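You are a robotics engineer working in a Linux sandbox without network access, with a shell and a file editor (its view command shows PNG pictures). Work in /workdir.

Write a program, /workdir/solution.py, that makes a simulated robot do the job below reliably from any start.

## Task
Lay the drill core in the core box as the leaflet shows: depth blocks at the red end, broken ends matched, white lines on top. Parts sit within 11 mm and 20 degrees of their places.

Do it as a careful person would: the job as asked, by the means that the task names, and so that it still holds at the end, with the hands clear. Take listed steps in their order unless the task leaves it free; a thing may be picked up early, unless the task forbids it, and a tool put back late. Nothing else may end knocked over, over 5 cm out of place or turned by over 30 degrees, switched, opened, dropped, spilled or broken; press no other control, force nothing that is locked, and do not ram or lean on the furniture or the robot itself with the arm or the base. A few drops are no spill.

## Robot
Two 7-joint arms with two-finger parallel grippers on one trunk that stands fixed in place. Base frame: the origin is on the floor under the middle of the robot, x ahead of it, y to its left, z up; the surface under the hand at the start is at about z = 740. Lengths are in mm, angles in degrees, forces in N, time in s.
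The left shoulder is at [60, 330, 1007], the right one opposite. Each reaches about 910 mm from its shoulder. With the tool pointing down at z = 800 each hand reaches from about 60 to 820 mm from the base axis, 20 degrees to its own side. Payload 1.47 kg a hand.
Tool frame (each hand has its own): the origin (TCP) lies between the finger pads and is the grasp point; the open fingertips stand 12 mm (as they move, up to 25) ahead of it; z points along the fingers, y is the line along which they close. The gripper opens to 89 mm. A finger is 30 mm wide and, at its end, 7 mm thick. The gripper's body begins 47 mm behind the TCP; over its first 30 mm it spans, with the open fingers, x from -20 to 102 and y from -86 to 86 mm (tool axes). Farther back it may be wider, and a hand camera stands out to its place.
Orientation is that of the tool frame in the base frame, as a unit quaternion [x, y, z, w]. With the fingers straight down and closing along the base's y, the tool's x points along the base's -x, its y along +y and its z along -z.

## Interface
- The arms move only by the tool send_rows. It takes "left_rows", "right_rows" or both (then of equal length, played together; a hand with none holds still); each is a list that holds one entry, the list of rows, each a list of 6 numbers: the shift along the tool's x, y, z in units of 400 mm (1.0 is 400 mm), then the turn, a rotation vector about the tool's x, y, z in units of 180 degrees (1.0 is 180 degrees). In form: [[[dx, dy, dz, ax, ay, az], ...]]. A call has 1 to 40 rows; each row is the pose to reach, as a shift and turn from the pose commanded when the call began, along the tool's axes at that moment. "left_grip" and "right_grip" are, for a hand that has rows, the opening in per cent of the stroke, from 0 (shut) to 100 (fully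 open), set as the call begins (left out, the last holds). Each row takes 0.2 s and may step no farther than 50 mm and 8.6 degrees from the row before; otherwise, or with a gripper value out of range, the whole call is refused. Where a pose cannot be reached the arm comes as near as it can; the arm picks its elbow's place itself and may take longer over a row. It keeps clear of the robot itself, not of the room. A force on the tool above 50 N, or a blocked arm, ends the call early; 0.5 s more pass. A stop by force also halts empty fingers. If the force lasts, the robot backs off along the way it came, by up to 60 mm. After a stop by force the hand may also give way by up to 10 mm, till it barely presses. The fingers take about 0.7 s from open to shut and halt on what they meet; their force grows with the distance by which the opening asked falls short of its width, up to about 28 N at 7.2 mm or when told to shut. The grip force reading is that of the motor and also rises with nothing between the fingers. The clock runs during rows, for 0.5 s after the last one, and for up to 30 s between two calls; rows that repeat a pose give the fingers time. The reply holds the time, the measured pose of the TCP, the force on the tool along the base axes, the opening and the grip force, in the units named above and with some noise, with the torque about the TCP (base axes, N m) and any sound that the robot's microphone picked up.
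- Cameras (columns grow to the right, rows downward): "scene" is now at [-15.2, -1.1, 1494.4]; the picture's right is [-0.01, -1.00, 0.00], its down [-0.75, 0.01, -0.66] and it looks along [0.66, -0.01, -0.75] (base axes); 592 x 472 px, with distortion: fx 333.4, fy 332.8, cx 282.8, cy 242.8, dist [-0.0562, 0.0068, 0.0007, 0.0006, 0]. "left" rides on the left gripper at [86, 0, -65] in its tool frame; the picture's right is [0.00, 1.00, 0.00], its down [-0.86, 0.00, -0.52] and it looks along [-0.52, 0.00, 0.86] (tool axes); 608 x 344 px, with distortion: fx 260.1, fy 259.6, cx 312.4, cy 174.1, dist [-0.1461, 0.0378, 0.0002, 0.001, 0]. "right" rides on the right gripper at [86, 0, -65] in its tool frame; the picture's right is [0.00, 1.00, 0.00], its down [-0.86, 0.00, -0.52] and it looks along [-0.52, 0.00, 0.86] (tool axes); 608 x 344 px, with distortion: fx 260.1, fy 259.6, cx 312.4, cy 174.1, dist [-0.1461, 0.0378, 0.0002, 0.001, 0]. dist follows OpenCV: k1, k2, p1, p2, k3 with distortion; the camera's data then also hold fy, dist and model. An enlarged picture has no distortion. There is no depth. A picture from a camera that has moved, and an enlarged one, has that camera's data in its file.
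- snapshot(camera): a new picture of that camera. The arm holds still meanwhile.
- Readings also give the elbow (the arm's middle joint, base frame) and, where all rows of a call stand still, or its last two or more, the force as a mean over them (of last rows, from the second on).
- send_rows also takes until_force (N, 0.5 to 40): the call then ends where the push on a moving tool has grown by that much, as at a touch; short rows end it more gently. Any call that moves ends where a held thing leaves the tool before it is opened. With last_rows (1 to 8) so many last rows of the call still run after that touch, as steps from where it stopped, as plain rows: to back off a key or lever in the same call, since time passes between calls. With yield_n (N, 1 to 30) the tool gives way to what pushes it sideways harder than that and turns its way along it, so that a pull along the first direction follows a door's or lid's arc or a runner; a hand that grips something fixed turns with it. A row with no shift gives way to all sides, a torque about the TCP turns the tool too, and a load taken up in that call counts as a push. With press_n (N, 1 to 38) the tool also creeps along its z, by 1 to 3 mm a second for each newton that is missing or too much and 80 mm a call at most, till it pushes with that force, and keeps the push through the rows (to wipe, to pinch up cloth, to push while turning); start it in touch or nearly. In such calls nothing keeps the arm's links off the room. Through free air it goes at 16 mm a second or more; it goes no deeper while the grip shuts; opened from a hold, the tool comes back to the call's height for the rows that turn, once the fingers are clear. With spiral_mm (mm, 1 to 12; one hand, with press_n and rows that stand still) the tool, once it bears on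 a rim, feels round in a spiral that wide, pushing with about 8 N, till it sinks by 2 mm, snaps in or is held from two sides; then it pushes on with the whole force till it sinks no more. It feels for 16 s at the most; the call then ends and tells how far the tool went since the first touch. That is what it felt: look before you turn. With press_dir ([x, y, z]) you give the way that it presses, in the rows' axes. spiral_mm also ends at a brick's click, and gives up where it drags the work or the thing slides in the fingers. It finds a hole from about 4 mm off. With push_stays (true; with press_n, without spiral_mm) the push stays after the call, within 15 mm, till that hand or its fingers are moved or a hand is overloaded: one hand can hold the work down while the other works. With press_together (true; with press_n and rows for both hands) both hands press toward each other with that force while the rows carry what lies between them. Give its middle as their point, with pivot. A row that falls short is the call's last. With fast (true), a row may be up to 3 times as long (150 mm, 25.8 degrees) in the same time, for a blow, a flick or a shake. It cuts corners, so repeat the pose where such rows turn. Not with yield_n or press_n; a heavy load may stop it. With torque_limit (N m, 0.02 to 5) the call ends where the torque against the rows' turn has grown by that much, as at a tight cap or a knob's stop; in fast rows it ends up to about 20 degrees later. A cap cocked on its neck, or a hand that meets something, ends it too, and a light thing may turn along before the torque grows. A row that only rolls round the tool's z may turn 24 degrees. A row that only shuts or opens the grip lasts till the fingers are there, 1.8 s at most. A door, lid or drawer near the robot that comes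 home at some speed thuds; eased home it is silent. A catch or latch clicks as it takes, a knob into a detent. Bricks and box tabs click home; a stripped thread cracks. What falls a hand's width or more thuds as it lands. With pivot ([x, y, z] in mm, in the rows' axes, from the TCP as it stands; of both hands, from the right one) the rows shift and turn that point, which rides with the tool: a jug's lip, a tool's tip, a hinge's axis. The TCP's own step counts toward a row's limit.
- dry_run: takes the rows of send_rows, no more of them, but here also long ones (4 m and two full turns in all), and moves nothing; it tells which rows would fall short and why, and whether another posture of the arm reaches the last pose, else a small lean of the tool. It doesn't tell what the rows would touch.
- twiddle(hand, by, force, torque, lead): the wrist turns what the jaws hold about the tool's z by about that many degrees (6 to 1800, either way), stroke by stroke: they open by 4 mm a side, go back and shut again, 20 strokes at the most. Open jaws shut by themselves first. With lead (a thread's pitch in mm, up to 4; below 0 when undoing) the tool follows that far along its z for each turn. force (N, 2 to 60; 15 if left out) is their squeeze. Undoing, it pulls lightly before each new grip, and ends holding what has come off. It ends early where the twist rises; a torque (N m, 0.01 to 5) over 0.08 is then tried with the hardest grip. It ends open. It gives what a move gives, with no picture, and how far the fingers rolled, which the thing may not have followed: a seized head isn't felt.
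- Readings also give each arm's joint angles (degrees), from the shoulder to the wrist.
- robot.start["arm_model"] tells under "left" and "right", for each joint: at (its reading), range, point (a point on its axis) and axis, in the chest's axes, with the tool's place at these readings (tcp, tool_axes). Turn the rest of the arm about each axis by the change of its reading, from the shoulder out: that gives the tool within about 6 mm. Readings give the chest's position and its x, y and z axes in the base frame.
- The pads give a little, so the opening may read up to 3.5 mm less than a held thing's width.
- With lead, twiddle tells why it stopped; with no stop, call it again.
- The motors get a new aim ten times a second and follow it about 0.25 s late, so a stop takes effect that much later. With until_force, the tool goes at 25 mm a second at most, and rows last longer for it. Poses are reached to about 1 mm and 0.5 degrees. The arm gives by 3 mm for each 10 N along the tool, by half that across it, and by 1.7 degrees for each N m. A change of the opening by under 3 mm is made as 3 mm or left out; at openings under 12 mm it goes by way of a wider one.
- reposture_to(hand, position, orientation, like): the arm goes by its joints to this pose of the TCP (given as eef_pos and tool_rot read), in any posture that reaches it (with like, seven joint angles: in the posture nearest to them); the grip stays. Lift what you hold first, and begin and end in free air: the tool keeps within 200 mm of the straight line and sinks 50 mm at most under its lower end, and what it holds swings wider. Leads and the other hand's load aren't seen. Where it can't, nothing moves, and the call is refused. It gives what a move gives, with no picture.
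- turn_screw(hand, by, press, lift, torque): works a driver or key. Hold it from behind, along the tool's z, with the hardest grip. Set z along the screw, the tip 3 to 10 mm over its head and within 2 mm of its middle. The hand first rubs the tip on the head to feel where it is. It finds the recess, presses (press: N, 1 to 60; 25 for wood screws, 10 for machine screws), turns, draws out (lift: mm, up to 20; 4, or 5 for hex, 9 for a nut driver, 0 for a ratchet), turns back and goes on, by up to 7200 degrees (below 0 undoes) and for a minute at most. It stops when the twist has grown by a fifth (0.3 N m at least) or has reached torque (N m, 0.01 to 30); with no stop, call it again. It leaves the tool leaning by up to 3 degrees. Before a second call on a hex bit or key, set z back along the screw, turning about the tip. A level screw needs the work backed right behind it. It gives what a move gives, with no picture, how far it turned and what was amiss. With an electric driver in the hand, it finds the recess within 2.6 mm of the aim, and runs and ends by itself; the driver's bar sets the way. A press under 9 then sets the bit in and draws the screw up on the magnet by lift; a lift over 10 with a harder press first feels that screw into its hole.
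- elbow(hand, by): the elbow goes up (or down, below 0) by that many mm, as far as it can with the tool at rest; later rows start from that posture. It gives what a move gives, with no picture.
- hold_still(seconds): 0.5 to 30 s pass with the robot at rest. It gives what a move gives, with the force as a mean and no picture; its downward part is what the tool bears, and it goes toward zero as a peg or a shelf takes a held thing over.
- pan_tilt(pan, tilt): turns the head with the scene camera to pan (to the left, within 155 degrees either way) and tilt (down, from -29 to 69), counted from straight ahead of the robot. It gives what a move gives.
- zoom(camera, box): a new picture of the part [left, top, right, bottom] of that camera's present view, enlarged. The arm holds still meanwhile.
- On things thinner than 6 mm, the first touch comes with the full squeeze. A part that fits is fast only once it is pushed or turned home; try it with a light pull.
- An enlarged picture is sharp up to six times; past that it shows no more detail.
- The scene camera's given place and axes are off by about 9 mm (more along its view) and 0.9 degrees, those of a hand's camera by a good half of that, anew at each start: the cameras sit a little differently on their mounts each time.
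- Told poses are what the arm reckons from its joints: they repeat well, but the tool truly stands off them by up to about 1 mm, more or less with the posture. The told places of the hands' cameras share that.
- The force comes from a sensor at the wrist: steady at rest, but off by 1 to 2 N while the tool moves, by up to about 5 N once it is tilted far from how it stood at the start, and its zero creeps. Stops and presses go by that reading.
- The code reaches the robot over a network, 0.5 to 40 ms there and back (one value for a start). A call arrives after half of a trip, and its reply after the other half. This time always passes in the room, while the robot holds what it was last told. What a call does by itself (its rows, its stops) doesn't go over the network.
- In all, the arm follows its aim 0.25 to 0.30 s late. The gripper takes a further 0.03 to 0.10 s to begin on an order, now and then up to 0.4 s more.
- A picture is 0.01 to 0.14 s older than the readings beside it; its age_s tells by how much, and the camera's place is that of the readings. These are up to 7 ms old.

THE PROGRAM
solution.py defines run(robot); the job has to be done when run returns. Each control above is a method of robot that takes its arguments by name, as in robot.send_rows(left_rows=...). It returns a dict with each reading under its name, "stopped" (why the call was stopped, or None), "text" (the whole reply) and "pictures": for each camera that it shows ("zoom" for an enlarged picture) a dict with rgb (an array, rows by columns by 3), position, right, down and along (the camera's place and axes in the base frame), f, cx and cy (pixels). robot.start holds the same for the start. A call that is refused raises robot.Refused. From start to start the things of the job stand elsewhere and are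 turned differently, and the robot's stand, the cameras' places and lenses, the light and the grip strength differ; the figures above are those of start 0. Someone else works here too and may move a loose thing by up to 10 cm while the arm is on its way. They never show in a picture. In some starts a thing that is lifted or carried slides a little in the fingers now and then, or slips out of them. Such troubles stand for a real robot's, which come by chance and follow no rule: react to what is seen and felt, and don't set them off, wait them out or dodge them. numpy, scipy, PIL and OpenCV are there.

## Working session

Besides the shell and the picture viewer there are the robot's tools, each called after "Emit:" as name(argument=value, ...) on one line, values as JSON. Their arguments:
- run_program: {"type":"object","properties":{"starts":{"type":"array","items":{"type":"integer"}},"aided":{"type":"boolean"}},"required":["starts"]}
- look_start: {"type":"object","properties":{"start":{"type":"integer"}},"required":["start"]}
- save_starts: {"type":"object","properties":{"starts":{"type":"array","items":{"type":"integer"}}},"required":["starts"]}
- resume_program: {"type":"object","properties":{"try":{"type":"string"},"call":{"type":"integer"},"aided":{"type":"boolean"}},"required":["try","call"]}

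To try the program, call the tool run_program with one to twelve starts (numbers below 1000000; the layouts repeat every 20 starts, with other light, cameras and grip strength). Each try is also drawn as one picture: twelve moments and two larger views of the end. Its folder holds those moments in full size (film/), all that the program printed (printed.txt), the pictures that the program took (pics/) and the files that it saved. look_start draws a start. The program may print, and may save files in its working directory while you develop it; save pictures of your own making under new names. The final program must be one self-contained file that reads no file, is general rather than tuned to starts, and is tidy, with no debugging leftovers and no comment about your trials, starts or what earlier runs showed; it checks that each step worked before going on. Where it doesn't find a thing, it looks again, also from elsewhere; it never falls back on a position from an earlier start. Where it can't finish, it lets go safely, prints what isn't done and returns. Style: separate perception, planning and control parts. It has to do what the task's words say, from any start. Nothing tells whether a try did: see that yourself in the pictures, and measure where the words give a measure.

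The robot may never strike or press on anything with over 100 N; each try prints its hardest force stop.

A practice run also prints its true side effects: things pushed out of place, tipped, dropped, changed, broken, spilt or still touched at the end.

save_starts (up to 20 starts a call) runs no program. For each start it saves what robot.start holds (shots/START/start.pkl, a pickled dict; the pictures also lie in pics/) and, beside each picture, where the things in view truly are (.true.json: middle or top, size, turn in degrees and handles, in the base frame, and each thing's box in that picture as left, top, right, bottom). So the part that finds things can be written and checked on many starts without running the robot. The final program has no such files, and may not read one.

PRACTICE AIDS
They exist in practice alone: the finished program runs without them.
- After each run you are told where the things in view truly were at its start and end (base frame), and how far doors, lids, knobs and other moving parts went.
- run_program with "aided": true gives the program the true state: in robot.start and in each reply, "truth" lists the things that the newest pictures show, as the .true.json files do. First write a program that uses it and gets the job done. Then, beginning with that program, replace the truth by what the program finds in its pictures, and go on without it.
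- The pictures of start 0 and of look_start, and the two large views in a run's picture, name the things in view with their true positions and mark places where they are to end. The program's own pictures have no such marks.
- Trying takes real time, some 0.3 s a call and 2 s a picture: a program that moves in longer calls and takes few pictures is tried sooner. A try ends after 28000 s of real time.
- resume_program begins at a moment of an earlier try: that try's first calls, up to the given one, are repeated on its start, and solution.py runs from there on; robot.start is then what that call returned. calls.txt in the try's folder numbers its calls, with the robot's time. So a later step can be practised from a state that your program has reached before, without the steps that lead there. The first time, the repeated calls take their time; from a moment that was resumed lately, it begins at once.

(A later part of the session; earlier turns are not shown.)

```bash
cd /workdir && cat src/b1_edges.py src/b2_look.py
```

```text
# ======================================================================================
# Perception: pictures, and the fit of a thing's outline to their edges
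# ======================================================================================
class Camera:
    """What is learnt about a camera: its error on the mount and its colour cast."""

    def __init__(self):
        self.mount, self.cast = Pose(), np.zeros(3, np.float32)


class Picture:
    """A picture with its camera's place, and the solids that are known to block its view."""

    def __init__(self, data, camera, blinds=()):
        self.rgb, self.camera, self.blinds = np.array(data["rgb"], np.float32), camera, list(blinds)
        axes = np.array([data["right"], data["down"], data["along"]], float).T
        self.told = Pose(data["position"], Rotation.from_matrix(axes).as_matrix())
        self.focal = np.array([data["f"], data.get("fy", data["f"])], float)
        self.centre = np.array([data["cx"], data["cy"]], float) - 0.5
        self.lens = np.array(data.get("dist", np.zeros(5)), float)
        self.size = np.array(self.rgb.shape[1::-1])
        self.maps = {}

    @property
    def eye(self):
        return self.told @ self.camera.mount.p

    def project(self, points):
        q = (self.told @ self.camera.mount).inv @ points
        depth = np.maximum(q[..., 2], 1.0)
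        x, y = q[..., 0] / depth, q[..., 1] / depth
        k1, k2, p1, p2, k3 = self.lens
        r2 = np.minimum(x * x + y * y, 9.0)
        k = 1 + r2 * (k1 + r2 * (k2 + r2 * k3))
        return np.stack([x * k + 2 * p1 * x * y + p2 * (r2 + 2 * x * x),
                         y * k + 2 * p2 * x * y + p1 * (r2 + 2 * y * y)], -1) * self.focal + self.centre

    def frames(self, pixels, margin=0.0):
        return ((pixels > margin) & (pixels < self.size - 1 - margin)).all(-1)

    def shows(self, points, blinds=(), margin=3.0):
        seen = self.frames(self.project(points), margin)
        for blind in self.blinds + list(blinds):
            seen &= ~blind.hides(self.eye, points)
        return seen


def sample(image, pixels):
    """The image's values at any array of pixel places."""
    flat = pixels.reshape(-1, 2).astype(np.float32)
    padded = np.resize(flat, (len(flat) // 1024 + 1, 1024, 2))
    values = cv2.remap(image, padded, None, cv2.INTER_LINEAR, borderMode=cv2.BORDER_REPLICATE)
    return values.reshape((-1,) + image.shape[2:])[:len(flat)].reshape(pixels.shape[:-1] + image.shape[2:])


# Points on a thing's edges, in its frame.  Going `inward` over the edge the picture's colour
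# changes along `contrast`; where that is zero, any change will do.
Outline = namedtuple("Outline", "points tangents inward contrast")
EDGE_NOISE = 2.0        # pixels
ANY, BRIGHTER = np.zeros(3), unit(np.ones(3))
WOODY, REDDER = unit(np.array([1.0, 0.3, -0.9])), unit(np.array([1.0, -1.0, 0.0]))


def shade(colour):
    red_green, green_blue, brightness = COLOURS[colour][0]
    logs = np.array([red_green, 0.0, -green_blue])
    return np.exp(logs - logs.mean() + brightness)


def line(start, end, count, inward, contrast=ANY):
    points = np.linspace(start, end, count)
    return Outline(points, *(np.broadcast_to(v, points.shape)
                             for v in (unit(points[-1] - points[0]), inward, contrast)))


def joined(outlines):
    return Outline(*map(np.concatenate, zip(*outlines)))


def box_outline(eye):
    edges = []
    for s in (-1, 1):
        for y, inward in ((CHANNEL_HALF, 1), (CHANNELS[0] - CHANNEL_HALF, -1),
                          (CHANNELS[0] + CHANNEL_HALF, 1), (BOX_SIDE, -1)):
            edges.append(line((-155, s * y, DIVIDER), (155, s * y, DIVIDER), 22, s * inward * Y, WOODY))
        paint = REDDER if s < 0 else WOODY
        for x, inward in ((BOX_OUTER, -1), (BOX_INNER, 1)):
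            edges.append(line((s * x, -98, WALL), (s * x, 98, WALL), 25, s * inward * X, paint))
        for t in (-1, 1):
            edges.append(line((s * 170, t * BOX_SIDE, WALL), (s * 178, t * BOX_SIDE, WALL), 3, -t * Y, paint))
    return joined(edges)


def rack_outline(eye):
    (a, b), z = RACK_HALF, RACK_TOP
    return joined([line((-a + 5, s * b, z), (a - 5, s * b, z), 25, -s * Y, -BRIGHTER) for s in (-1, 1)]
                  + [line((s * a, -b + 5, z), (s * a, b - 5, z), 20, -s * X, -BRIGHTER) for s in (-1, 1)])


def leaflet_outline(eye):
    side, top = LEAFLET_HALF * Y, LEAFLET_HEIGHT * LEAFLET_UP
    face = joined([line(s * side + 0.04 * top, s * side + 0.96 * top, 40, -s * Y) for s in (-1, 1)]
                  + [line(k * top - 0.97 * side, k * top + 0.97 * side, 40, (1 - 2 * k) * top) for k in (0, 1)])
    return face._replace(points=face.points + LEAFLET_FOOT[1] * Z)


def block_outline(eye):
    edges, facing = [], np.sign(eye) * (np.abs(eye) > BLOCK_HALF + 0.05 * np.linalg.norm(eye))
    for along, a, b in ((0, 1, 2), (1, 2, 0), (2, 0, 1)):
        for sa, sb in itertools.product((-1, 1), (-1, 1)):
            if facing[a] == sa or facing[b] == sb:
                corner = (sa * np.eye(3)[a] + sb * np.eye(3)[b]) * (BLOCK_HALF - BLOCK_BEVEL)
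                way = np.eye(3)[along] * (BLOCK_HALF[along] - 2.5)
                edges.append(line(corner - way, corner + way, int(BLOCK_HALF[along] / 2), -unit(corner)))
    return joined(edges)


def on_mantle(x, angle):
    return np.stack(np.broadcast_arrays(x, RADIUS * np.sin(angle), RADIUS * np.cos(angle)), -1)


def end_at(part, end, angle):
    return (2 * end - 1) * part.half[0] + part.slopes[end] * RADIUS * np.sin(angle)


def seam_at(part, angle):
    middle, a, b = part.seam
    return middle + SEAM_SLANT * np.sin(angle) + a * np.sin(3 * angle) + b * np.cos(3 * angle)


def piece_outline(part, eye):
    """The rims, the colour change, the two flanks and the white line, as far as they face the eye."""
    def facing(points):
        return np.sum(unit(eye - points) * unit(points * (0, 1, 1)), -1)

    def ring(x_at, contrast, keep):
        points = on_mantle(x_at(angles), angles)
        tangents = unit(on_mantle(x_at(angles + 0.01), angles + 0.01) - points)
        keep = keep | (facing(points) > 0.25)
        return Outline(points[keep], tangents[keep], *(np.tile(v, (keep.sum(), 1)) for v in (X, contrast)))

    angles = np.radians(np.arange(12.0, 350.0, 8.0))
    edges = [ring(lambda a: seam_at(part, a), unit(shade(part.colours[1]) - shade(part.colours[0])), False)]
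    for end, s in enumerate((-1, 1)):
        normal = s * unit(np.array([1.0, -part.slopes[end], 0.0]))
        edges.append(ring(lambda a: end_at(part, end, a), ANY, unit(eye - s * part.half[0] * X) @ normal > 0.2))
    toward = np.arctan2(eye[1], eye[2])
    spread = np.arccos(RADIUS / max(np.hypot(eye[1], eye[2]), RADIUS + 1))
    for s in (-1, 1):
        flank, stripe = toward + s * spread, s * LINE_HALF / RADIUS
        for angle, inward, contrast in ((flank, -on_mantle(0, flank), ANY), (stripe, -s * Y, BRIGHTER)):
            edge = line(on_mantle(end_at(part, 0, angle) + 4, angle), on_mantle(end_at(part, 1, angle) - 4, angle),
                        16, unit(inward), contrast)
            if contrast is ANY or facing(edge.points).mean() > 0.3:
                edges.append(edge)
    return joined(edges)


def outline_of(part):
    return block_outline if part.is_block else lambda eye: piece_outline(part, eye)


Edges = namedtuple("Edges", "points pixels normals weights")


def find_edges(picture, outline, pose, reach, blinds):
    """Search across each visible point of an outline for the picture's edge."""
    shape = outline(pose.inv @ picture.eye)
    seen = picture.shows(pose @ shape.points, blinds)
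    points, tangents, inward, contrast = (a[seen] for a in shape)
    pixels, ahead, inside = picture.project(pose @ np.array([points, points + tangents, points + inward]))
    along = unit(ahead - pixels)
    normals = along[:, ::-1] * (-1, 1)
    normals *= np.where(np.sum((inside - pixels) * normals, -1) < 0, -1, 1)[:, None]
    steps = np.arange(-reach - 2, reach + 2.1, 0.5)
    across = pixels[:, None] + steps[:, None] * normals[:, None]
    profiles = sum(sample(picture.rgb, across + k * along[:, None]) for k in (-1.5, 0, 1.5)) / 3
    change = gaussian_filter1d(profiles, 1.6, axis=1, order=1, mode="nearest")
    change /= np.sqrt(profiles.mean((1, 2)) + 20.0)[:, None, None]
    strength = np.where(contrast.any(1)[:, None], np.einsum("nsc,nc->ns", change, contrast),
                        np.linalg.norm(change, axis=2))
    before, here, after = strength[:, 2:-4], strength[:, 3:-3], strength[:, 4:-2]
    peaks = np.where((here >= before) & (here > after), here, 0.0)
    best = np.arange(len(points)), (peaks * np.exp(-0.5 * (steps[3:-3] / reach) ** 2)).argmax(1)
    bend = np.minimum(before[best] - 2 * here[best] + after[best], -1e-6)
    shift = steps[3:-3][best[1]] + np.clip(0.25 * (before[best] - after[best]) / bend, -0.5, 0.5)
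    return Edges(points, pixels + shift[:, None] * normals, normals, np.clip(peaks[best] / 0.35 - 0.25, 0, 1))


def nudge(step):
    return Pose(step[:3], turn(step[3:]))


Fit = namedtuple("Fit", "pose support count")


def fit(pictures, outline, pose, spread, reaches, blinds=(), mount_spread=None, axes=None):
    """Move a thing until its outline lies on the pictures' edges.

    `spread` tells how far it may be off, as shifts and turns along `axes` (else its own).  With
    `mount_spread`, the mount of the pictures' camera is corrected as well.  The support of the
    fit is the share of the visible outline that has an edge under it.
    """
    camera, mount = pictures[0].camera, pictures[0].camera.mount
    spreads = np.array(spread if mount_spread is None else [*spread, *mount_spread], float)
    frame = pose if axes is None else Pose(pose.p, axes)
    thing = frame.inv @ pose

    def place(x):
        if mount_spread is not None:
            camera.mount = mount @ nudge(x[6:] * spreads[6:])
        return frame @ nudge(x[:6] * spreads[:6]) @ thing

    def errors(x):
        now = place(x)
        return np.concatenate([np.sum((picture.project(now @ e.points) - e.pixels) * e.normals, -1)
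                               for picture, e in zip(pictures, edges)])

    x = np.zeros(len(spreads))
    for reach in reaches:
        edges = [find_edges(picture, outline, place(x), reach, blinds) for picture in pictures]
        weights = np.concatenate([e.weights for e in edges])
        error = errors(x)
        slopes = np.stack([(errors(x + d) - error) / 1e-3 for d in 1e-3 * np.eye(len(x))], 1)
        start = x
        for softness in np.geomspace(reach / 2, reach / 4, 6):
            left = error + slopes @ (x - start)
            weighted = slopes.T * (weights / (1 + (left / softness) ** 2) / EDGE_NOISE ** 2)
            x = x - np.linalg.solve(weighted @ slopes + np.eye(len(x)), weighted @ left + x)
    support = weights * np.exp(-0.5 * (errors(x) / 0.8) ** 2)
    return Fit(place(x), support.sum() / max(len(support), 1), len(support))


def merit(result):
    return result.count * (result.support - 0.4)


# ======================================================================================
# Perception: the search for things by their colours
# ======================================================================================
def tints(rgb):
    logs = np.log(rgb + 8.0)
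    return np.stack([logs[..., 0] - logs[..., 1], logs[..., 1] - logs[..., 2], logs.mean(-1)], -1)


def balance(pictures):
    """Take the camera's colour cast from the bare table in front of the robot."""
    bare = grid(np.arange(320, 480, 8), np.arange(-180, 181, 8), TABLE)
    seen = np.vstack([tints(sample(p.rgb, p.project(bare[p.shows(bare)]))) for p in pictures])
    seen = seen[(np.abs(seen[:, :2]).max(1) < 0.2) & (seen[:, 2] > 4.0)]
    if len(seen) > 20:
        pictures[0].camera.cast = np.float32(np.median(seen, 0) - COLOURS["table"][0])


def mismatch(seen, colour):
    mean, spread = np.float32(COLOURS[colour])
    return np.sum(((seen - mean) / spread) ** 2, -1)


def tint_map(picture):
    """The picture's tints with the white lines taken out; these get a colour map of their own."""
    if "tints" not in picture.maps:
        smooth = cv2.GaussianBlur(picture.rgb, (0, 0), 0.9)
        plain = cv2.morphologyEx(smooth, cv2.MORPH_OPEN, cv2.getStructuringElement(cv2.MORPH_ELLIPSE, (7, 7)))
        lines = cv2.dilate(np.clip((smooth - plain).min(-1) / 30 - 0.2, 0, 1), np.ones((3, 3)))
        picture.maps["line"] = (0.3 + 0.7 * cv2.GaussianBlur(lines, (0, 0), 1.5)) * clear_map(picture)
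        picture.maps["tints"] = tints(plain) - picture.camera.cast
    return picture.maps["tints"]


def colour_map(picture, colour):
    """For each pixel, how likely it is of that colour rather than of the background's."""
    seen = tint_map(picture)
    if colour not in picture.maps:
        likeness = {name: np.exp(-0.5 * mismatch(seen, name)) for name in {colour, *BACKGROUND}}
        picture.maps[colour] = likeness[colour] / (sum(likeness.values()) + 0.04) * clear_map(picture)
    return picture.maps[colour]


def clear_map(picture):
    """One where the picture shows the scene, zero at its rim and behind the fingers."""
    if "clear" not in picture.maps:
        clear = np.zeros(picture.rgb.shape[:2], np.float32)
        clear[1:-1, 1:-1] = 1
        for blind in picture.blinds:
            corners = picture.project(blind.pose @ (grid((-1, 1), (-1, 1), (-1, 1)) * blind.half))
            cv2.fillConvexPoly(clear, cv2.convexHull(corners.astype(np.int32)), 0)
        picture.maps["clear"] = clear
    return picture.maps["clear"]


# A patch of one colour on a thing: points on it and points just beside it, with their normals.
# Points on it count where they face the camera, those beside it where they lie past its flank.
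Patch = namedtuple("Patch", "colour on on_normals beside beside_normals")


def flat_patch(colour, on, normal, beside):
    return Patch(colour, on, np.broadcast_to(normal, on.shape), beside, np.zeros(beside.shape))


def border(half_x, half_y, z):
    side = np.linspace(-0.9, 0.9, 7)
    return np.vstack([grid(side * half_x, (-half_y, half_y), z), grid((-half_x, half_x), side * half_y, z)])


BOX_SKIN = [flat_patch("wood", grid(np.linspace(-150, 172, 6), (-93, -31, 31, 93), DIVIDER), Z,
                       border(BOX_OUTER + 25, BOX_SIDE + 25, DIVIDER)),
            flat_patch("paint", grid(-174, np.linspace(-92, 92, 7), WALL), Z, border(BOX_OUTER + 25, BOX_SIDE + 25, 0))]
RACK_SKIN = [flat_patch("black", np.vstack([border(112, 88, RACK_TOP), grid((-70, 0, 70), (-35, 35), RACK_TOP)]), Z,
                        border(135, 110, RACK_TOP))]
LEAFLET_TURN = np.array([LEAFLET_UP, Y, np.cross(LEAFLET_UP, Y)])
LEAFLET_SKIN = [flat_patch("paper", (border(142, 200, 0) + 152 * X) @ LEAFLET_TURN, LEAFLET_TURN[2],
                           (border(166, 226, 0) + 152 * X) @ LEAFLET_TURN)]


def skin_of(part):
    if part.is_block:
        cube = grid(*[(-1, -0.55, 0.55, 1)] * 3)
        faces, edges = (cube[(np.abs(cube) == 1).sum(1) == k] for k in (1, 2))
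        return [Patch(part.colours[0], faces * BLOCK_HALF, np.trunc(faces),
                      edges * BLOCK_HALF + 4 * np.trunc(edges), unit(np.trunc(edges)))]
    skin, angles = [], np.radians(np.arange(22.5, 360, 45))
    for end, s in enumerate((-1, 1)):
        near, far = part.seam[0] + s * 5, s * (part.half[0] - 3 - 10 * abs(part.slopes[end]))
        on = on_mantle(np.linspace(near, far, 3)[:, None], angles).reshape(-1, 3)
        normals = unit(on * (0, 1, 1))
        past = on_mantle(s * (part.half[0] + 6 + RADIUS * abs(part.slopes[end])), angles[::2])
        skin.append(Patch(part.colours[end], on, normals, np.vstack([on + 6 * normals, past]),
                          np.vstack([normals, 0 * past])))
    stripe = on_mantle(np.linspace(-1, 1, 8) * (part.half[0] - 4), 0.0)
    return skin + [flat_patch("line", stripe, Z, stripe[:0])]


def colour_score(pictures, skin, places, turns):
    """How well the pictures' colours suit a thing at each of many poses, from 0 to 1."""
    def share(colour, points, normals, weigh):
        hits = seen = whole = 0.0
        for picture in pictures:
            weights = weigh(np.einsum("nij,ni->nj", turns, unit(picture.eye - places)) @ normals.T)
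            pixels = picture.project(places[:, None] + points @ turns.transpose(0, 2, 1))
            hits += np.sum(weights * sample(colour_map(picture, colour), pixels), 1)
            seen += np.sum(weights * sample(clear_map(picture), pixels), 1)
            whole += weights.sum(1)
        return hits / (0.75 * seen + 0.25 * whole + 1e-3)

    each = [share(p.colour, p.on, p.on_normals, lambda facing: np.maximum(facing - 0.2, 0))
            * (1 - 0.6 * share(p.colour, p.beside, p.beside_normals, lambda facing: np.exp(-(facing / 0.4) ** 2)))
            for p in skin]
    return np.prod(each, 0) ** (1 / len(skin))


def distinct(places, turns, scores, count, apart):
    """The best poses that lie apart or are turned differently."""
    chosen, scores = [], scores.copy()
    while len(chosen) < count and scores.max() > 0:
        k = scores.argmax()
        chosen.append(k)
        alike = np.einsum("nij,ij->n", turns, turns[k]) > 1 + 2 * np.cos(np.radians(32))
        scores[alike & (np.linalg.norm(places - places[k], axis=1) < apart)] = 0
    return chosen


def search(pictures, skin, places, turns, spread, count):
    """The likeliest poses of a thing by colour: from a grid, then by steps within `spread`."""
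    places, turns = np.repeat(places, len(turns), 0), np.tile(turns, (len(places), 1, 1))
    best = distinct(places, turns, colour_score(pictures, skin, places, turns), count, 3 * spread[0])
    places, turns, random = places[best], turns[best], np.random.default_rng(0)
    if not best:
        return []
    for scale in np.geomspace(1.0, 0.15, 7):
        steps = random.normal(size=(len(best), 50, 6)) * spread * scale
        steps[:, 0] = 0
        places = (places[:, None] + steps[..., :3]).reshape(-1, 3)
        places[:, 2] = np.maximum(places[:, 2], TABLE)
        turns = Rotation.from_rotvec(steps[..., 3:].reshape(-1, 3), True).as_matrix() @ np.repeat(turns, 50, 0)
        scores = colour_score(pictures, skin, places, turns)
        keep = scores.reshape(-1, 50).argmax(1) + 50 * np.arange(len(best))
        places, turns, scores = places[keep], turns[keep], scores[keep]
    return [(scores[k], Pose(places[k], turns[k])) for k in distinct(places, turns, scores, count, spread[0])]


def yaws(start, stop, step):
    return np.array([turn(yaw * Z) for yaw in np.arange(start, stop, step)])


def find_fixture(pictures, skin, outline, xs, ys, turns):
    """The box, a rack or the leaflet: something large that stands on the table."""
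    guesses = search(pictures, skin, grid(np.arange(*xs, 18), np.arange(*ys, 18), TABLE), turns, (9, 9, 0, 0, 0, 4), 8)
    fits = [fit(pictures, outline, pose, (10, 10, 3, 0.5, 0.5, 3), (10, 6, 3, 2))
            for score, pose in guesses if score > 0.25]
    best = max(fits, key=merit, default=None)
    return flat_pose(*best.pose.p[:2], TABLE, best.pose.yaw) if best and best.support > 0.3 else None


def find_box(pictures):
    return find_fixture(pictures, BOX_SKIN, box_outline, (420, 800), (-230, 230), yaws(0, 360, 12))


def find_rack(pictures, side):
    return find_fixture(pictures, RACK_SKIN, rack_outline, (380, 720), sorted((side * 220, side * 500)), yaws(0, 180, 10))


def find_leaflet(pictures):
    return find_fixture(pictures, LEAFLET_SKIN, leaflet_outline, (650, 980), (-200, 200), yaws(-30, 31, 6))


def colours_match(pictures, part, pose, blinds):
    """Do the part's colours suit its visible surface about as well as any other part's?"""
    doubts = []
    for patch in skin_of(part)[:len(part.colours)]:
        points, normals = pose @ patch.on, patch.on_normals @ pose.R.T
        seen = np.vstack([sample(tint_map(p), p.project(points))[
            p.shows(points, blinds) & (np.sum(unit(p.eye - points) * normals, 1) > 0.4)] for p in pictures])
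        if len(seen) > 1:
            typical = np.median(seen, 0)
            doubts.append(mismatch(typical, patch.colour) - min(12.0, *(mismatch(typical, c) for c in PART_COLOURS)))
    return max(doubts, default=np.inf) < 6.0


def colour_spots(pictures, part, middle, reach, taken):
    """Clusters of free places round a point at which the part's colours show, the likeliest first."""
    steps = np.arange(-reach, reach + 1, 7.0)
    places = grid(middle[0] + steps, middle[1] + steps, TABLE + np.array([20.0, 32.0, 48.0, 64.0]))
    ring = on_mantle(0, np.radians(np.arange(0, 360, 45)))[:, ::-1]
    hint = 0.0
    for picture in pictures:
        near, far = (picture.project(places[:, None] + size * ring) for size in (0.7, 2.6))
        maps = [colour_map(picture, colour) for colour in part.colours]
        hint += np.prod([sample(m, near).mean(1) * (1 - 0.9 * sample(m, far).mean(1)) for m in maps], 0)
    likely = np.argsort(-hint)[:3000]
    likely = likely[hint[likely] > max(0.01, 0.12 * hint.max())]
    for thing in taken:
        likely = likely[thing.distance(places[likely]) > 6.0]
    places, spots = places[likely], []
    while len(places) and len(spots) < 5:
        close = np.linalg.norm((places - places[0])[:, :2], axis=1) < 40.0
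        spots.append(places[close][:120])
        places = places[~close]
    return spots


def rolls(part, pose):
    """The poses of a piece that its colours don't tell apart, the nearest first."""
    angles = [0] if part.is_block else sorted(range(-150, 181, 30), key=abs)
    return [pose @ Pose(R=turn(angle * X)) for angle in angles]


def find_part(pictures, world, part, middle, reach, least_support=0.55):
    """The fit of a part in any attitude, up to `reach` from a point of the table, or None."""
    def checked(start):
        result = fit(pictures, outline_of(part), start, (6, 6, 6, 12, 8, 10), (10, 6, 3, 2), blinds)
        plausible = (result.count > 25 and all(thing.distance(result.pose.p) > 3.0 for thing in taken)
                     and colours_match(pictures, part, result.pose, blinds))
        return result if plausible else result._replace(support=0.0)

    if part.is_block:
        turns = np.vstack([yaws(0, 180, 20) @ turn(90 * axis) for axis in (0 * Z, X, Y)])
    else:
        turns = np.vstack([yaws(0, 360, 20), [turn(90 * Y), turn(-90 * Y)]])
    fits, taken = [], world.obstacles(but=part)
    for places in colour_spots(pictures, part, middle, reach, taken):
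        blinds = nearby(taken, places[0])
        guesses = search(pictures, skin_of(part), places, turns, (4, 4, 4, 5, 5, 8), 10)
        starts = [pose if part.is_block else upright(pose) for score, pose in guesses
                  if score > max(0.15, 0.6 * guesses[0][0])]
        for first in sorted(map(checked, starts), key=lambda result: -result.support)[:3]:
            if first.support > 0.2:
                fits += [checked(start) for start in rolls(part, first.pose)]
        if any(result.support > 0.8 and result.count > 60 for result in fits):
            break
    best = max(fits, key=merit, default=None)
    if best is None or best.support < least_support:
        return None
    return best._replace(pose=read_label(pictures, part, best.pose, nearby(taken, best.pose.p)))


def nearby(solids, point):
    return [s for s in solids if s.distance(point) < 110.0]


LABEL_FACE = grid(np.arange(-10, 10.1, 0.5), np.arange(-17, 17.1, 0.5), BLOCK_HALF[2]).reshape(69, 41, 3).swapaxes(0, 1)


def label_print(text):
    canvas, font = np.zeros((123, 207), np.float32), (cv2.FONT_HERSHEY_SIMPLEX, 2.45)
    (width, height), _ = cv2.getTextSize(text, *font, 7)
    cv2.putText(canvas, text, ((207 - width) // 2 + 2, (123 + height) // 2 - 2), *font, 1.0, 7)
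    return cv2.GaussianBlur(cv2.resize(canvas, (69, 41), interpolation=cv2.INTER_AREA), (0, 0), 1.2)[5:-5, 3:-3]


def read_label(pictures, part, pose, blinds):
    """Of a block's four poses with the same outline, the one that has its label the right way."""
    def agreement(option):
        score = 0.03 * option.R[2, 2] + (0.03 * np.trace(part.pose.R.T @ option.R) if part.pose else 0.0)
        for picture in pictures:
            face = option @ LABEL_FACE
            if (unit(picture.eye - face[20, 34]) @ option.R[:, 2] > 0.3
                    and picture.shows(face[8:-8:4, 4:-4:4], blinds).mean() > 0.85):
                seen = cv2.GaussianBlur(sample(picture.rgb.max(-1), picture.project(face)), (0, 0), 1.0)
                ink = cv2.morphologyEx(seen, cv2.MORPH_BLACKHAT, np.ones((13, 13)))
                score += cv2.matchTemplate(ink, label_print(part.label), cv2.TM_CCOEFF_NORMED).max() - 0.45
        return score

    if not part.is_block:
        return pose
    return max((pose @ Pose(R=turn(180 * axis)) for axis in (0 * Z, X, Y, Z)), key=agreement)
```

```bash
cd /workdir && cat src/b3_track.py src/c_plan.py
```

```text
# ======================================================================================
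# Perception: calibration, and a closer look at things whose pose is roughly known
# ======================================================================================
MOUNT_SPREAD = (6, 6, 10, 0.8, 0.8, 0.8)


def calibrate_hand(pictures, guess):
    """Find the box's pose and the hand camera's error together, from views all round the box."""
    balance(pictures)
    for offset in sorted(grid((0, -24, 24), (0, -18, 18, -36, 36), 0), key=np.linalg.norm):
        pictures[0].camera.mount, start = Pose(), guess @ Pose(offset)
        result = fit(pictures, box_outline, start, (10, 10, 0.7, 0.1, 0.1, 2), (14, 10, 7, 4, 2, 2),
                     box_walls(start), MOUNT_SPREAD)
        if result.support > 0.7:
            return result.pose
    return None


def calibrate_scene(picture, apparent, box):
    """Correct the scene camera so that the box shows where the hands have found it."""
    a, b = (unit(picture.told.inv @ pose.p) for pose in (apparent, box))
    picture.camera.mount = Pose(R=turn(np.degrees(np.cross(a, b))))
    fit([picture], box_outline, box, np.full(6, 0.03), (20, 12, 7, 4, 2), box_walls(box), MOUNT_SPREAD)


def refine_leaflet(pictures, world):
    fits = [fit(pictures, leaflet_outline, world.leaflet @ Pose(offset), (10, 10, 1, 0.1, 0.1, 3), (14, 9, 6, 3, 2),
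                box_solids(world.box)) for offset in grid((-8, 0, 8), (-8, 0, 8), 0)]
    pose = max(fits, key=merit).pose
    return flat_pose(*pose.p[:2], TABLE, pose.yaw)


def track_box(picture, world, load=()):
    """The box's pose if it is about where it was, else None."""
    blinds = box_walls(world.box) + [part_solid(p, p.pose) for p in world.parts if p.pose] + list(load)
    result = fit([picture], box_outline, world.box, (2, 2, 1.5, 0.2, 0.2, 0.7), (10, 6, 3, 2), blinds)
    return result.pose if result.support > 0.5 else None


def track(pictures, part, starts, spread, axes, blinds):
    """The best fit of a part from some starting poses; None if it is at none of them."""
    fits = []
    for start in starts:
        result = fit(pictures, outline_of(part), start, spread, (8, 5, 3, 2), blinds, axes=axes)
        if result.count > 20 and result.support > 0.55 and colours_match(pictures, part, result.pose, blinds):
            fits.append(result)
            if result.support > 0.78:
                break
    return max(fits, key=merit).pose if fits else None


def levelled(part, pose):
    """The pose laid flat on a face, and its height then; None unless it nearly lies so."""
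    normal, height = max(part.faces, key=lambda face: face[0] @ pose.R[2])
    error = np.degrees(np.cross(pose.R @ normal, Z))
    return (Pose(pose.p, turn(error) @ pose.R), height) if np.linalg.norm(error) < 7.0 else None


def track_lying(pictures, world, part):
    """The pose of a part that lies about where it was, else None."""
    pose, flat, roll = part.pose, levelled(part, part.pose), 1.0 if part.is_block else 8.0
    if flat and abs(pose.p[2] - world.ground(pose.p) - flat[1]) < 4.5:
        pose, spread = flat[0].at_height(world.ground(pose.p) + flat[1]), (5, 5, 0.8, roll, 1, 5)
    else:
        spread = (4, 4, 3, 8, 6, 6)
    axes = np.eye(3) if part.is_block else upright(pose).R
    starts = [pose.shifted(axes @ step) for step in (0 * X, 4 * X, -4 * X, 4 * Y, -4 * Y)] + rolls(part, pose)[1:3]
    blinds = nearby(world.obstacles(but=part), pose.p)
    pose = track(pictures, part, starts, spread, axes, blinds)
    if pose is None:
        return None
    flat = levelled(part, pose)
    return read_label(pictures, part, flat[0] if flat else pose, blinds)


def track_held(picture, part, tool, grasp):
    """The tool's pose in the frame of the part that it holds; None if the part isn't made out."""
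    pose, line = tool @ grasp.inv, tool.R[:, 1]
    along = tool.R[:, 0] if part.is_block else pose.R[:, 0]
    axes = np.stack([along, line, np.cross(along, line)], 1)
    starts = [Pose(pose.p - slide * Z, turn(pitch * line) @ pose.R)
              for pitch in (0, 15, -15, 30, -30) for slide in (0, 5, 11, 17, 23)]
    starts[2:2] = rolls(part, pose)[1:5]
    seen = track([picture], part, starts, (3, 0.7, 4, 1 if part.is_block else 8, 4, 1), axes, ())
    if seen is None:
        return None
    return Pose(seen.p, pose.R if angle_between(seen.R, pose.R) < 6.0 else seen.R).inv @ tool


# ======================================================================================
# Planning: reach, clearance and paths
# ======================================================================================
SIDES = {"left": 1, "right": -1}
SHOULDER = {"left": np.array([60.0, 330.0, 1007.0]), "right": np.array([60.0, -330.0, 1007.0])}
WRIST_BACK, WRIST_OFFSET, ARM_LENGTH = 246.8, 76.0, 638.0
HOVER = 68.0            # from a resting place up to where the hand looks and travels


def surface_points(solids, spacing):
    points = []
    for s in solids:
        cube = grid(*[np.linspace(-1, 1, int(2 * half / spacing) + 2) for half in s.half])
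        points.append(s.pose @ (cube[np.abs(cube).max(-1) == 1] * s.half))
    return np.vstack(points)


HAND_BODY = surface_points([solid(Pose(), (-20, -62, -47), (20, 62, -77)),
                            solid(Pose(), (62, -22, -47), (104, 22, -90)),
                            solid(Pose(), (-42, -62, -77), (42, 62, -150)),
                            solid(Pose(), (-55, -55, -150), (55, 55, -290))], 20.0)


@functools.cache
def finger_points(opening):
    return surface_points(finger_solids(Pose(), opening), 8.0)


def clearance(points, obstacles, enough=30.0):
    """The least distance of some points from the table and the obstacles, up to `enough`."""
    low, high = points.min(0), points.max(0)
    middle, size = (low + high) / 2, np.linalg.norm(high - low) / 2
    least = min(enough, low[2] - TABLE)
    for s in obstacles:
        if least > 0 and s.distance(middle) - size < least:
            least = min(least, s.distance(points).min())
    return least


def wrist_roll(side, tool):
    """The hand's heading from the way out of the shoulder; the last joint ends near 180."""
    wrist = tool.p - WRIST_BACK * tool.R[:, 2]
    return wrap(hand_angles(tool.R)[0] - azimuth(wrist - SHOULDER[side]))


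def spare_reach(side, tool):
    """By how much the arm could reach farther; below zero the pose is out of reach."""
    way = (tool.p - WRIST_BACK * tool.R[:, 2] - SHOULDER[side]) @ tool.R
    stretch = np.hypot(np.hypot(way[0], way[1]) - WRIST_OFFSET, way[2])
    return min(ARM_LENGTH - stretch, stretch - 200.0, 3 * (158.0 - abs(wrist_roll(side, tool))))


def joint_guess(side, tool):
    """Joint angles near those of the elbow-up posture for a pose."""
    swing = -SIDES[side] * azimuth(tool.p - SHOULDER[side]) - 10.0
    return [swing, 10.0, 10.0, 110.0, 0.0, 70.0, float(SIDES[side] * wrist_roll(side, tool))]


def above(tool, height=HOVER):
    """The tool drawn up from a thing, square to its closing line."""
    line = tool.R[:, 1]
    return tool.shifted(height * unit(Z - line[2] * line))


def sweep(side, start, end, step=34.0, swing=7.5):
    """Poses from one to another, easing in and out, turning the way that the wrist allows."""
    a, b = hand_angles(start.R), hand_angles(end.R)
    change = wrist_roll(side, end) - wrist_roll(side, start)
    b[0] = a[0] + change + wrap(b[0] - a[0] - change)
    size = max(np.linalg.norm(end.p - start.p) / step, np.abs(b - a).sum() / swing)
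    pace = np.ones(max(1, int(np.ceil(size + min(size, 1.0) - 1e-6))))
    pace[[0, -1]] = 0.5
    return [Pose(start.p + f * (end.p - start.p), hand_axes(*(a + f * (b - a))))
            for f in np.cumsum(pace) / pace.sum()]


def plan_path(world, side, start, end, opening, load=()):
    """A way through free air that stays in reach; `load` holds solids in the tool's frame."""
    def margin(poses):
        return min(min(spare_reach(side, pose) + 2.0, clearance(pose @ HAND_BODY, obstacles, 15.0) - 15.0,
                       clearance(pose @ lowest, obstacles, 6.0) - 6.0) for pose in poses)

    obstacles, lowest = world.obstacles(), np.vstack([finger_points(round(opening))[::3],
                                                      *(surface_points([s], 15.0) for s in load)])
    level = max(start.p[2], end.p[2])
    turning = np.array([520.0, SIDES[side] * 250.0, level + 20.0])
    routes = ([], [Pose(start.p, end.R)], [Pose(end.p, start.R)],
              *([start.at_height(level + rise), end.at_height(level + rise)] for rise in (0.0, 45.0)),
              [Pose(turning, start.R), Pose(turning, end.R)])
    wanted, options = margin([start, end]) - 1.0, []
    for route in routes:
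        stops = [start, *route, end]
        path = [pose for a, b in zip(stops, stops[1:]) for pose in sweep(side, a, b)]
        options.append((margin(path), path))
        if options[-1][0] >= wanted:
            break
    return max(options, key=lambda option: option[0])[1]


def ready_pose(side):
    return Pose((520.0, SIDES[side] * 420.0, 980.0), hand_axes(0.0))


def park_pose(side):
    return Pose((440.0, SIDES[side] * 610.0, 900.0), hand_axes(0.0))


def view_pose(point, heading, tilt, distance):
    """The tool's pose from which the hand's camera looks at a point of the table."""
    R = hand_axes(heading, tilt)
    return Pose(np.array([point[0], point[1], TABLE + 25.0]) - R @ (CAMERA_PLACE + distance * CAMERA_VIEW), R)


def box_views(side, box):
    s = SIDES[side]
    return [view_pose(box.p + (-20, s * aside, 0), s * heading, tilt, distance) for aside, heading, tilt, distance
            in ((0, 90, 0, 250), (0, 0, 20, 270), (60, -90, 31, 270), (140, -90, 0, 220))]


def side_views(side):
    s = SIDES[side]
    return [view_pose(point, -s * 90, 20, 280) for point in ((700, s * 345), (530, s * 370))]


def close_views(world, side, point):
    """Up to two poses from which a hand sees a point of the table from different sides."""
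    def baseline(pose):
        return np.linalg.norm(pose @ CAMERA_PLACE - first @ CAMERA_PLACE)

    obstacles, target = world.obstacles(), np.array([point[0], point[1], TABLE + 60.0])
    poses = [view_pose(point, heading, tilt, 230) for tilt in (25, 5, 45, 65) for heading in (-90, 90, -45, 45, 0)]
    poses = [pose for pose in poses if spare_reach(side, pose) > 10 and clearance(pose @ HAND_BODY, obstacles) > 25
             and not (world.leaflet and leaflet_solids(world.leaflet)[0].hides(pose @ CAMERA_PLACE, target))]
    if len(poses) < 2:
        return poses
    first = poses[0]
    return [first, max(poses[1:], key=lambda pose: min(baseline(pose), 150.0) - 0.3 * angle_between(pose.R, first.R))]


# ======================================================================================
# Planning: grasps and where to take a part
# ======================================================================================
# A grasp is the tool's pose in the part's frame.  The hand comes down `aside` of it.
Grasp = namedtuple("Grasp", "cost pose width opening aside square")
Transfer = namedtuple("Transfer", "cost side grasp target final")

# (cost, the hand's tilt, how far the fingertips reach past the part's middle)
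PIECE_HOLDS = ((0, 0, 4), (10, 10, 4), (20, 20, 4), (28, 28, 4), (30, 0, 1.5), (40, 10, 1.5), (24, 20, 10),
               (32, 30, 10), (45, 45, 12), (60, 60, 12), (40, -15, 8), (55, -30, 10))
BLOCK_HOLDS = (*((tilt, tilt, 2) for tilt in range(0, 61, 10)), (55, 50, 8), (65, 60, 8), (50, -30, 2), (55, -30, 8))
# (cost, room between the open fingers and the part, how far the hand stands aside)
APPROACHES = ((0, 22, 0), (15, 10, 0), (45, 22, 8), (45, 22, -8), (90, 22, 17), (90, 22, -17))
ROOM_TO_RELEASE, RELAY_COST = 8.0, 55.0


def closing_lines(part, up):
    """The nearly level lines along which a part can be gripped, in its frame.

    Each is (cost, line, width, square).  A block in a tight spot may be taken askew to its faces.
    """
    lines = [(abs(normal @ up) * 60, normal, 2 * half, True) for normal, half in part.faces if abs(normal @ up) < 0.55]
    if part.is_block:
        vertical = np.eye(3)[np.abs(up).argmax()]
        askew = [(cost + 40 + 2 * abs(angle), turn(angle * vertical) @ line)
                 for cost, line, _, _ in lines for angle in (-15, 15, -30, 30) if line @ vertical == 0]
        lines += [(cost, line, 2 * np.abs(line) @ part.half, False) for cost, line in askew]
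    elif abs(up[0]) < 0.7 and min(line[0] for line in lines) > 3:
        lines += [(20, s * unit(np.cross(X, up)), 2 * REST, True) for s in (1, -1)]
    return lines


def grasps(part, pose):
    """The grasps on a part that lies at a pose, the plainest first."""
    found, up = [], pose.R[2]
    shifts, holds = ((0, 6, -6), BLOCK_HOLDS) if part.is_block else ((0, 14, -14), PIECE_HOLDS)
    for line_cost, line, width, square in closing_lines(part, up):
        ways = [s * axis for axis in (*np.eye(3), np.cross(X, line)) for s in (1, -1)
                if abs(axis @ line) < 1e-6 and axis @ axis > 0.999]
        down = min(ways, key=up.dot)
        forward = np.cross(line, down)
        for (hold_cost, tilt, depth), shift in itertools.product(holds, shifts):
            R = np.stack([forward, line, down], 1) @ turn(tilt * Y)
            slope, bite = np.tan(np.radians(max(abs(tilt), 1))), depth + (10 if part.is_block else 1)
            back = np.sign(tilt) * (min(bite / slope, 2 * FINGER_HALF / np.hypot(1, slope)) - bite * slope) / 2
            corner = depth * down + (shift - back) * forward
            tool = Pose(corner - R @ (-FINGER_HALF * np.sign(tilt), 0, fingertip(width)), R)
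            found += [Grasp(line_cost + hold_cost + 2 * abs(shift) + cost, tool, width, width + room, aside, square)
                      for cost, room, aside in APPROACHES]
    return sorted(found, key=lambda grasp: grasp.cost)


def approach(pose, grasp):
    return pose @ grasp.pose @ Pose(grasp.aside * Y)


def stance_cost(side, tool, opening, obstacles, sink=0.0):
    """What it costs to stand the hand here and above here; infinite if it can't be done."""
    _, tilt, lean = hand_angles(tool.R)
    if not (abs(lean) < 34 and -36 < tilt < 66):
        return np.inf
    spare = min(spare_reach(side, tool), spare_reach(side, above(tool)))
    if spare < 0:
        return np.inf
    room = np.inf
    for points, heights, keep_off in ((finger_points(round(opening)), (sink, 25.0), 0.0), (HAND_BODY, (0, HOVER), 8.0)):
        for height in heights:
            room = min(room, clearance(above(tool, height) @ points, obstacles, keep_off + 3.0) - keep_off)
            if room < 0.5:
                return np.inf
    return max(0.0, 20.0 - spare) * 0.6 + (3.0 - room) * 2.0


def release_cost(side, grasp, target, final, obstacles):
    """In the box the fingertips may come to rest on the dividers just before the part lands."""
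    tool = target @ grasp.pose
    _, tilt, lean = hand_angles(tool.R)
    if final and not (grasp.square and abs(lean) < 7 and -20 < tilt < 42):
        return np.inf
    return stance_cost(side, tool, grasp.width + ROOM_TO_RELEASE, obstacles, 2.5 if final else 0.0)


def best_transfer(options, targets, final, obstacles, limit=np.inf):
    """The cheapest way to one of the targets; an option is (side, grasp, what taking it costs)."""
    best = None
    for side, grasp, take_cost in options:
        if grasp.cost > limit:
            break
        for target in targets:
            tool = target @ grasp.pose
            if abs(hand_angles(tool.R)[2]) > 34 or spare_reach(side, tool) < 0:
                continue
            if grasp.cost + take_cost() >= limit:
                break
            cost = grasp.cost + take_cost() + release_cost(side, grasp, target, final, obstacles)
            cost += 0.02 * abs(wrist_roll(side, tool))
            if cost < limit:
                best, limit = Transfer(cost, side, grasp, target, final), cost
    return best


def pick_options(part, pose, obstacles, failed=()):
    def take_cost(side, grasp):
        again = sum(t.side == side and near(t.grasp.pose, grasp.pose, 3.0, 5.0) for t in failed)
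        return stance_cost(side, approach(pose, grasp), grasp.opening, obstacles) + 25.0 * again

    return [(side, grasp, functools.cache(functools.partial(take_cost, side, grasp)))
            for grasp in grasps(part, pose) for side in SIDES]


def free_spots(obstacles):
    spots = grid((400, 365, 330), (0, -80, 80, -160, 160), TABLE + 5.0)
    return [spot for spot in spots if min(s.distance(spot) for s in obstacles) > 80][:2]


def plan_relay(world, part, options, obstacles):
    """To a free spot for a new grasp: as near upright as can be, and then within reach of its place."""
    for spot in free_spots(obstacles):
        for normal, height in sorted(part.faces, key=lambda face: -face[0][2]):
            tipped = Rotation.align_vectors([Z], [normal])[0].as_matrix() if normal[2] > -0.99 else turn(180 * X)
            rests = [Pose((*spot[:2], TABLE + height), R @ tipped) for R in yaws(0, 360, 45) @ world.box.R]
            while relay := best_transfer(options, rests, False, obstacles):
                onward = pick_options(part, relay.target, obstacles)
                if normal[2] < 0.99 or best_transfer(onward, [world.box @ part.place], True, obstacles, RELAY_COST):
                    return relay
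                rests.remove(relay.target)
    return None


def plan_move(world, part, options):
    """Straight into the part's place, unless a relay over a free spot is the surer way."""
    obstacles = world.obstacles(but=part)
    direct = best_transfer(options, [world.box @ part.place], True, obstacles)
    if direct and direct.cost < RELAY_COST:
        return direct
    relay = plan_relay(world, part, options, obstacles)
    return direct if direct and (relay is None or direct.cost < relay.cost + RELAY_COST) else relay


def plan_pick(world, part, failed):
    """The next transfer of a lying part, shunning the grasps that have `failed`."""
    return plan_move(world, part, pick_options(part, part.pose, world.obstacles(but=part), failed))


def plan_release(world, part, side, grasp):
    """Where to take a part that is already in the hand."""
    return plan_move(world, part, [(side, grasp._replace(cost=0.0), lambda: 0.0)])


def seat(world, part):
    """Where a part is let into its channel, and where it is then slid to against the one before."""
    row = next(row for row in world.rows if part in row)
    k, (x, y, _) = row.index(part), part.place.p
    low, high = -BOX_INNER + part.half[0], BOX_INNER - part.half[0]
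    for other in row:
        if other is not part and other.laid:
            way = 1 if row.index(other) < k else -1
            end = other.laid @ (way * other.half[0] * X)
            touching = end[0] + other.slopes[way > 0] * (y - end[1]) + way * part.half[0]
            low, high = (max(low, touching), high) if way > 0 else (low, min(high, touching))
    middle = (low + high) / 2
    rest = min(middle, max(low + 0.7, x if part is row[-1] else x - 0.7 * (k + 1)))
    entry = min(middle, max(rest, low + 5.0))
    return [world.box @ part.place.shifted((at - x) * X) for at in (entry, rest)]


def is_done(part):
    """Does it lie well within the task's bounds, and leave room for the parts after it?"""
    if not part.laid:
        return False
    along, across, up = part.laid.p - part.place.p
    return -8.0 < along < 4.0 and abs(across) < 6.0 and abs(up) < 5.0 and angle_between(part.laid.R, part.place.R) < 12.0
```

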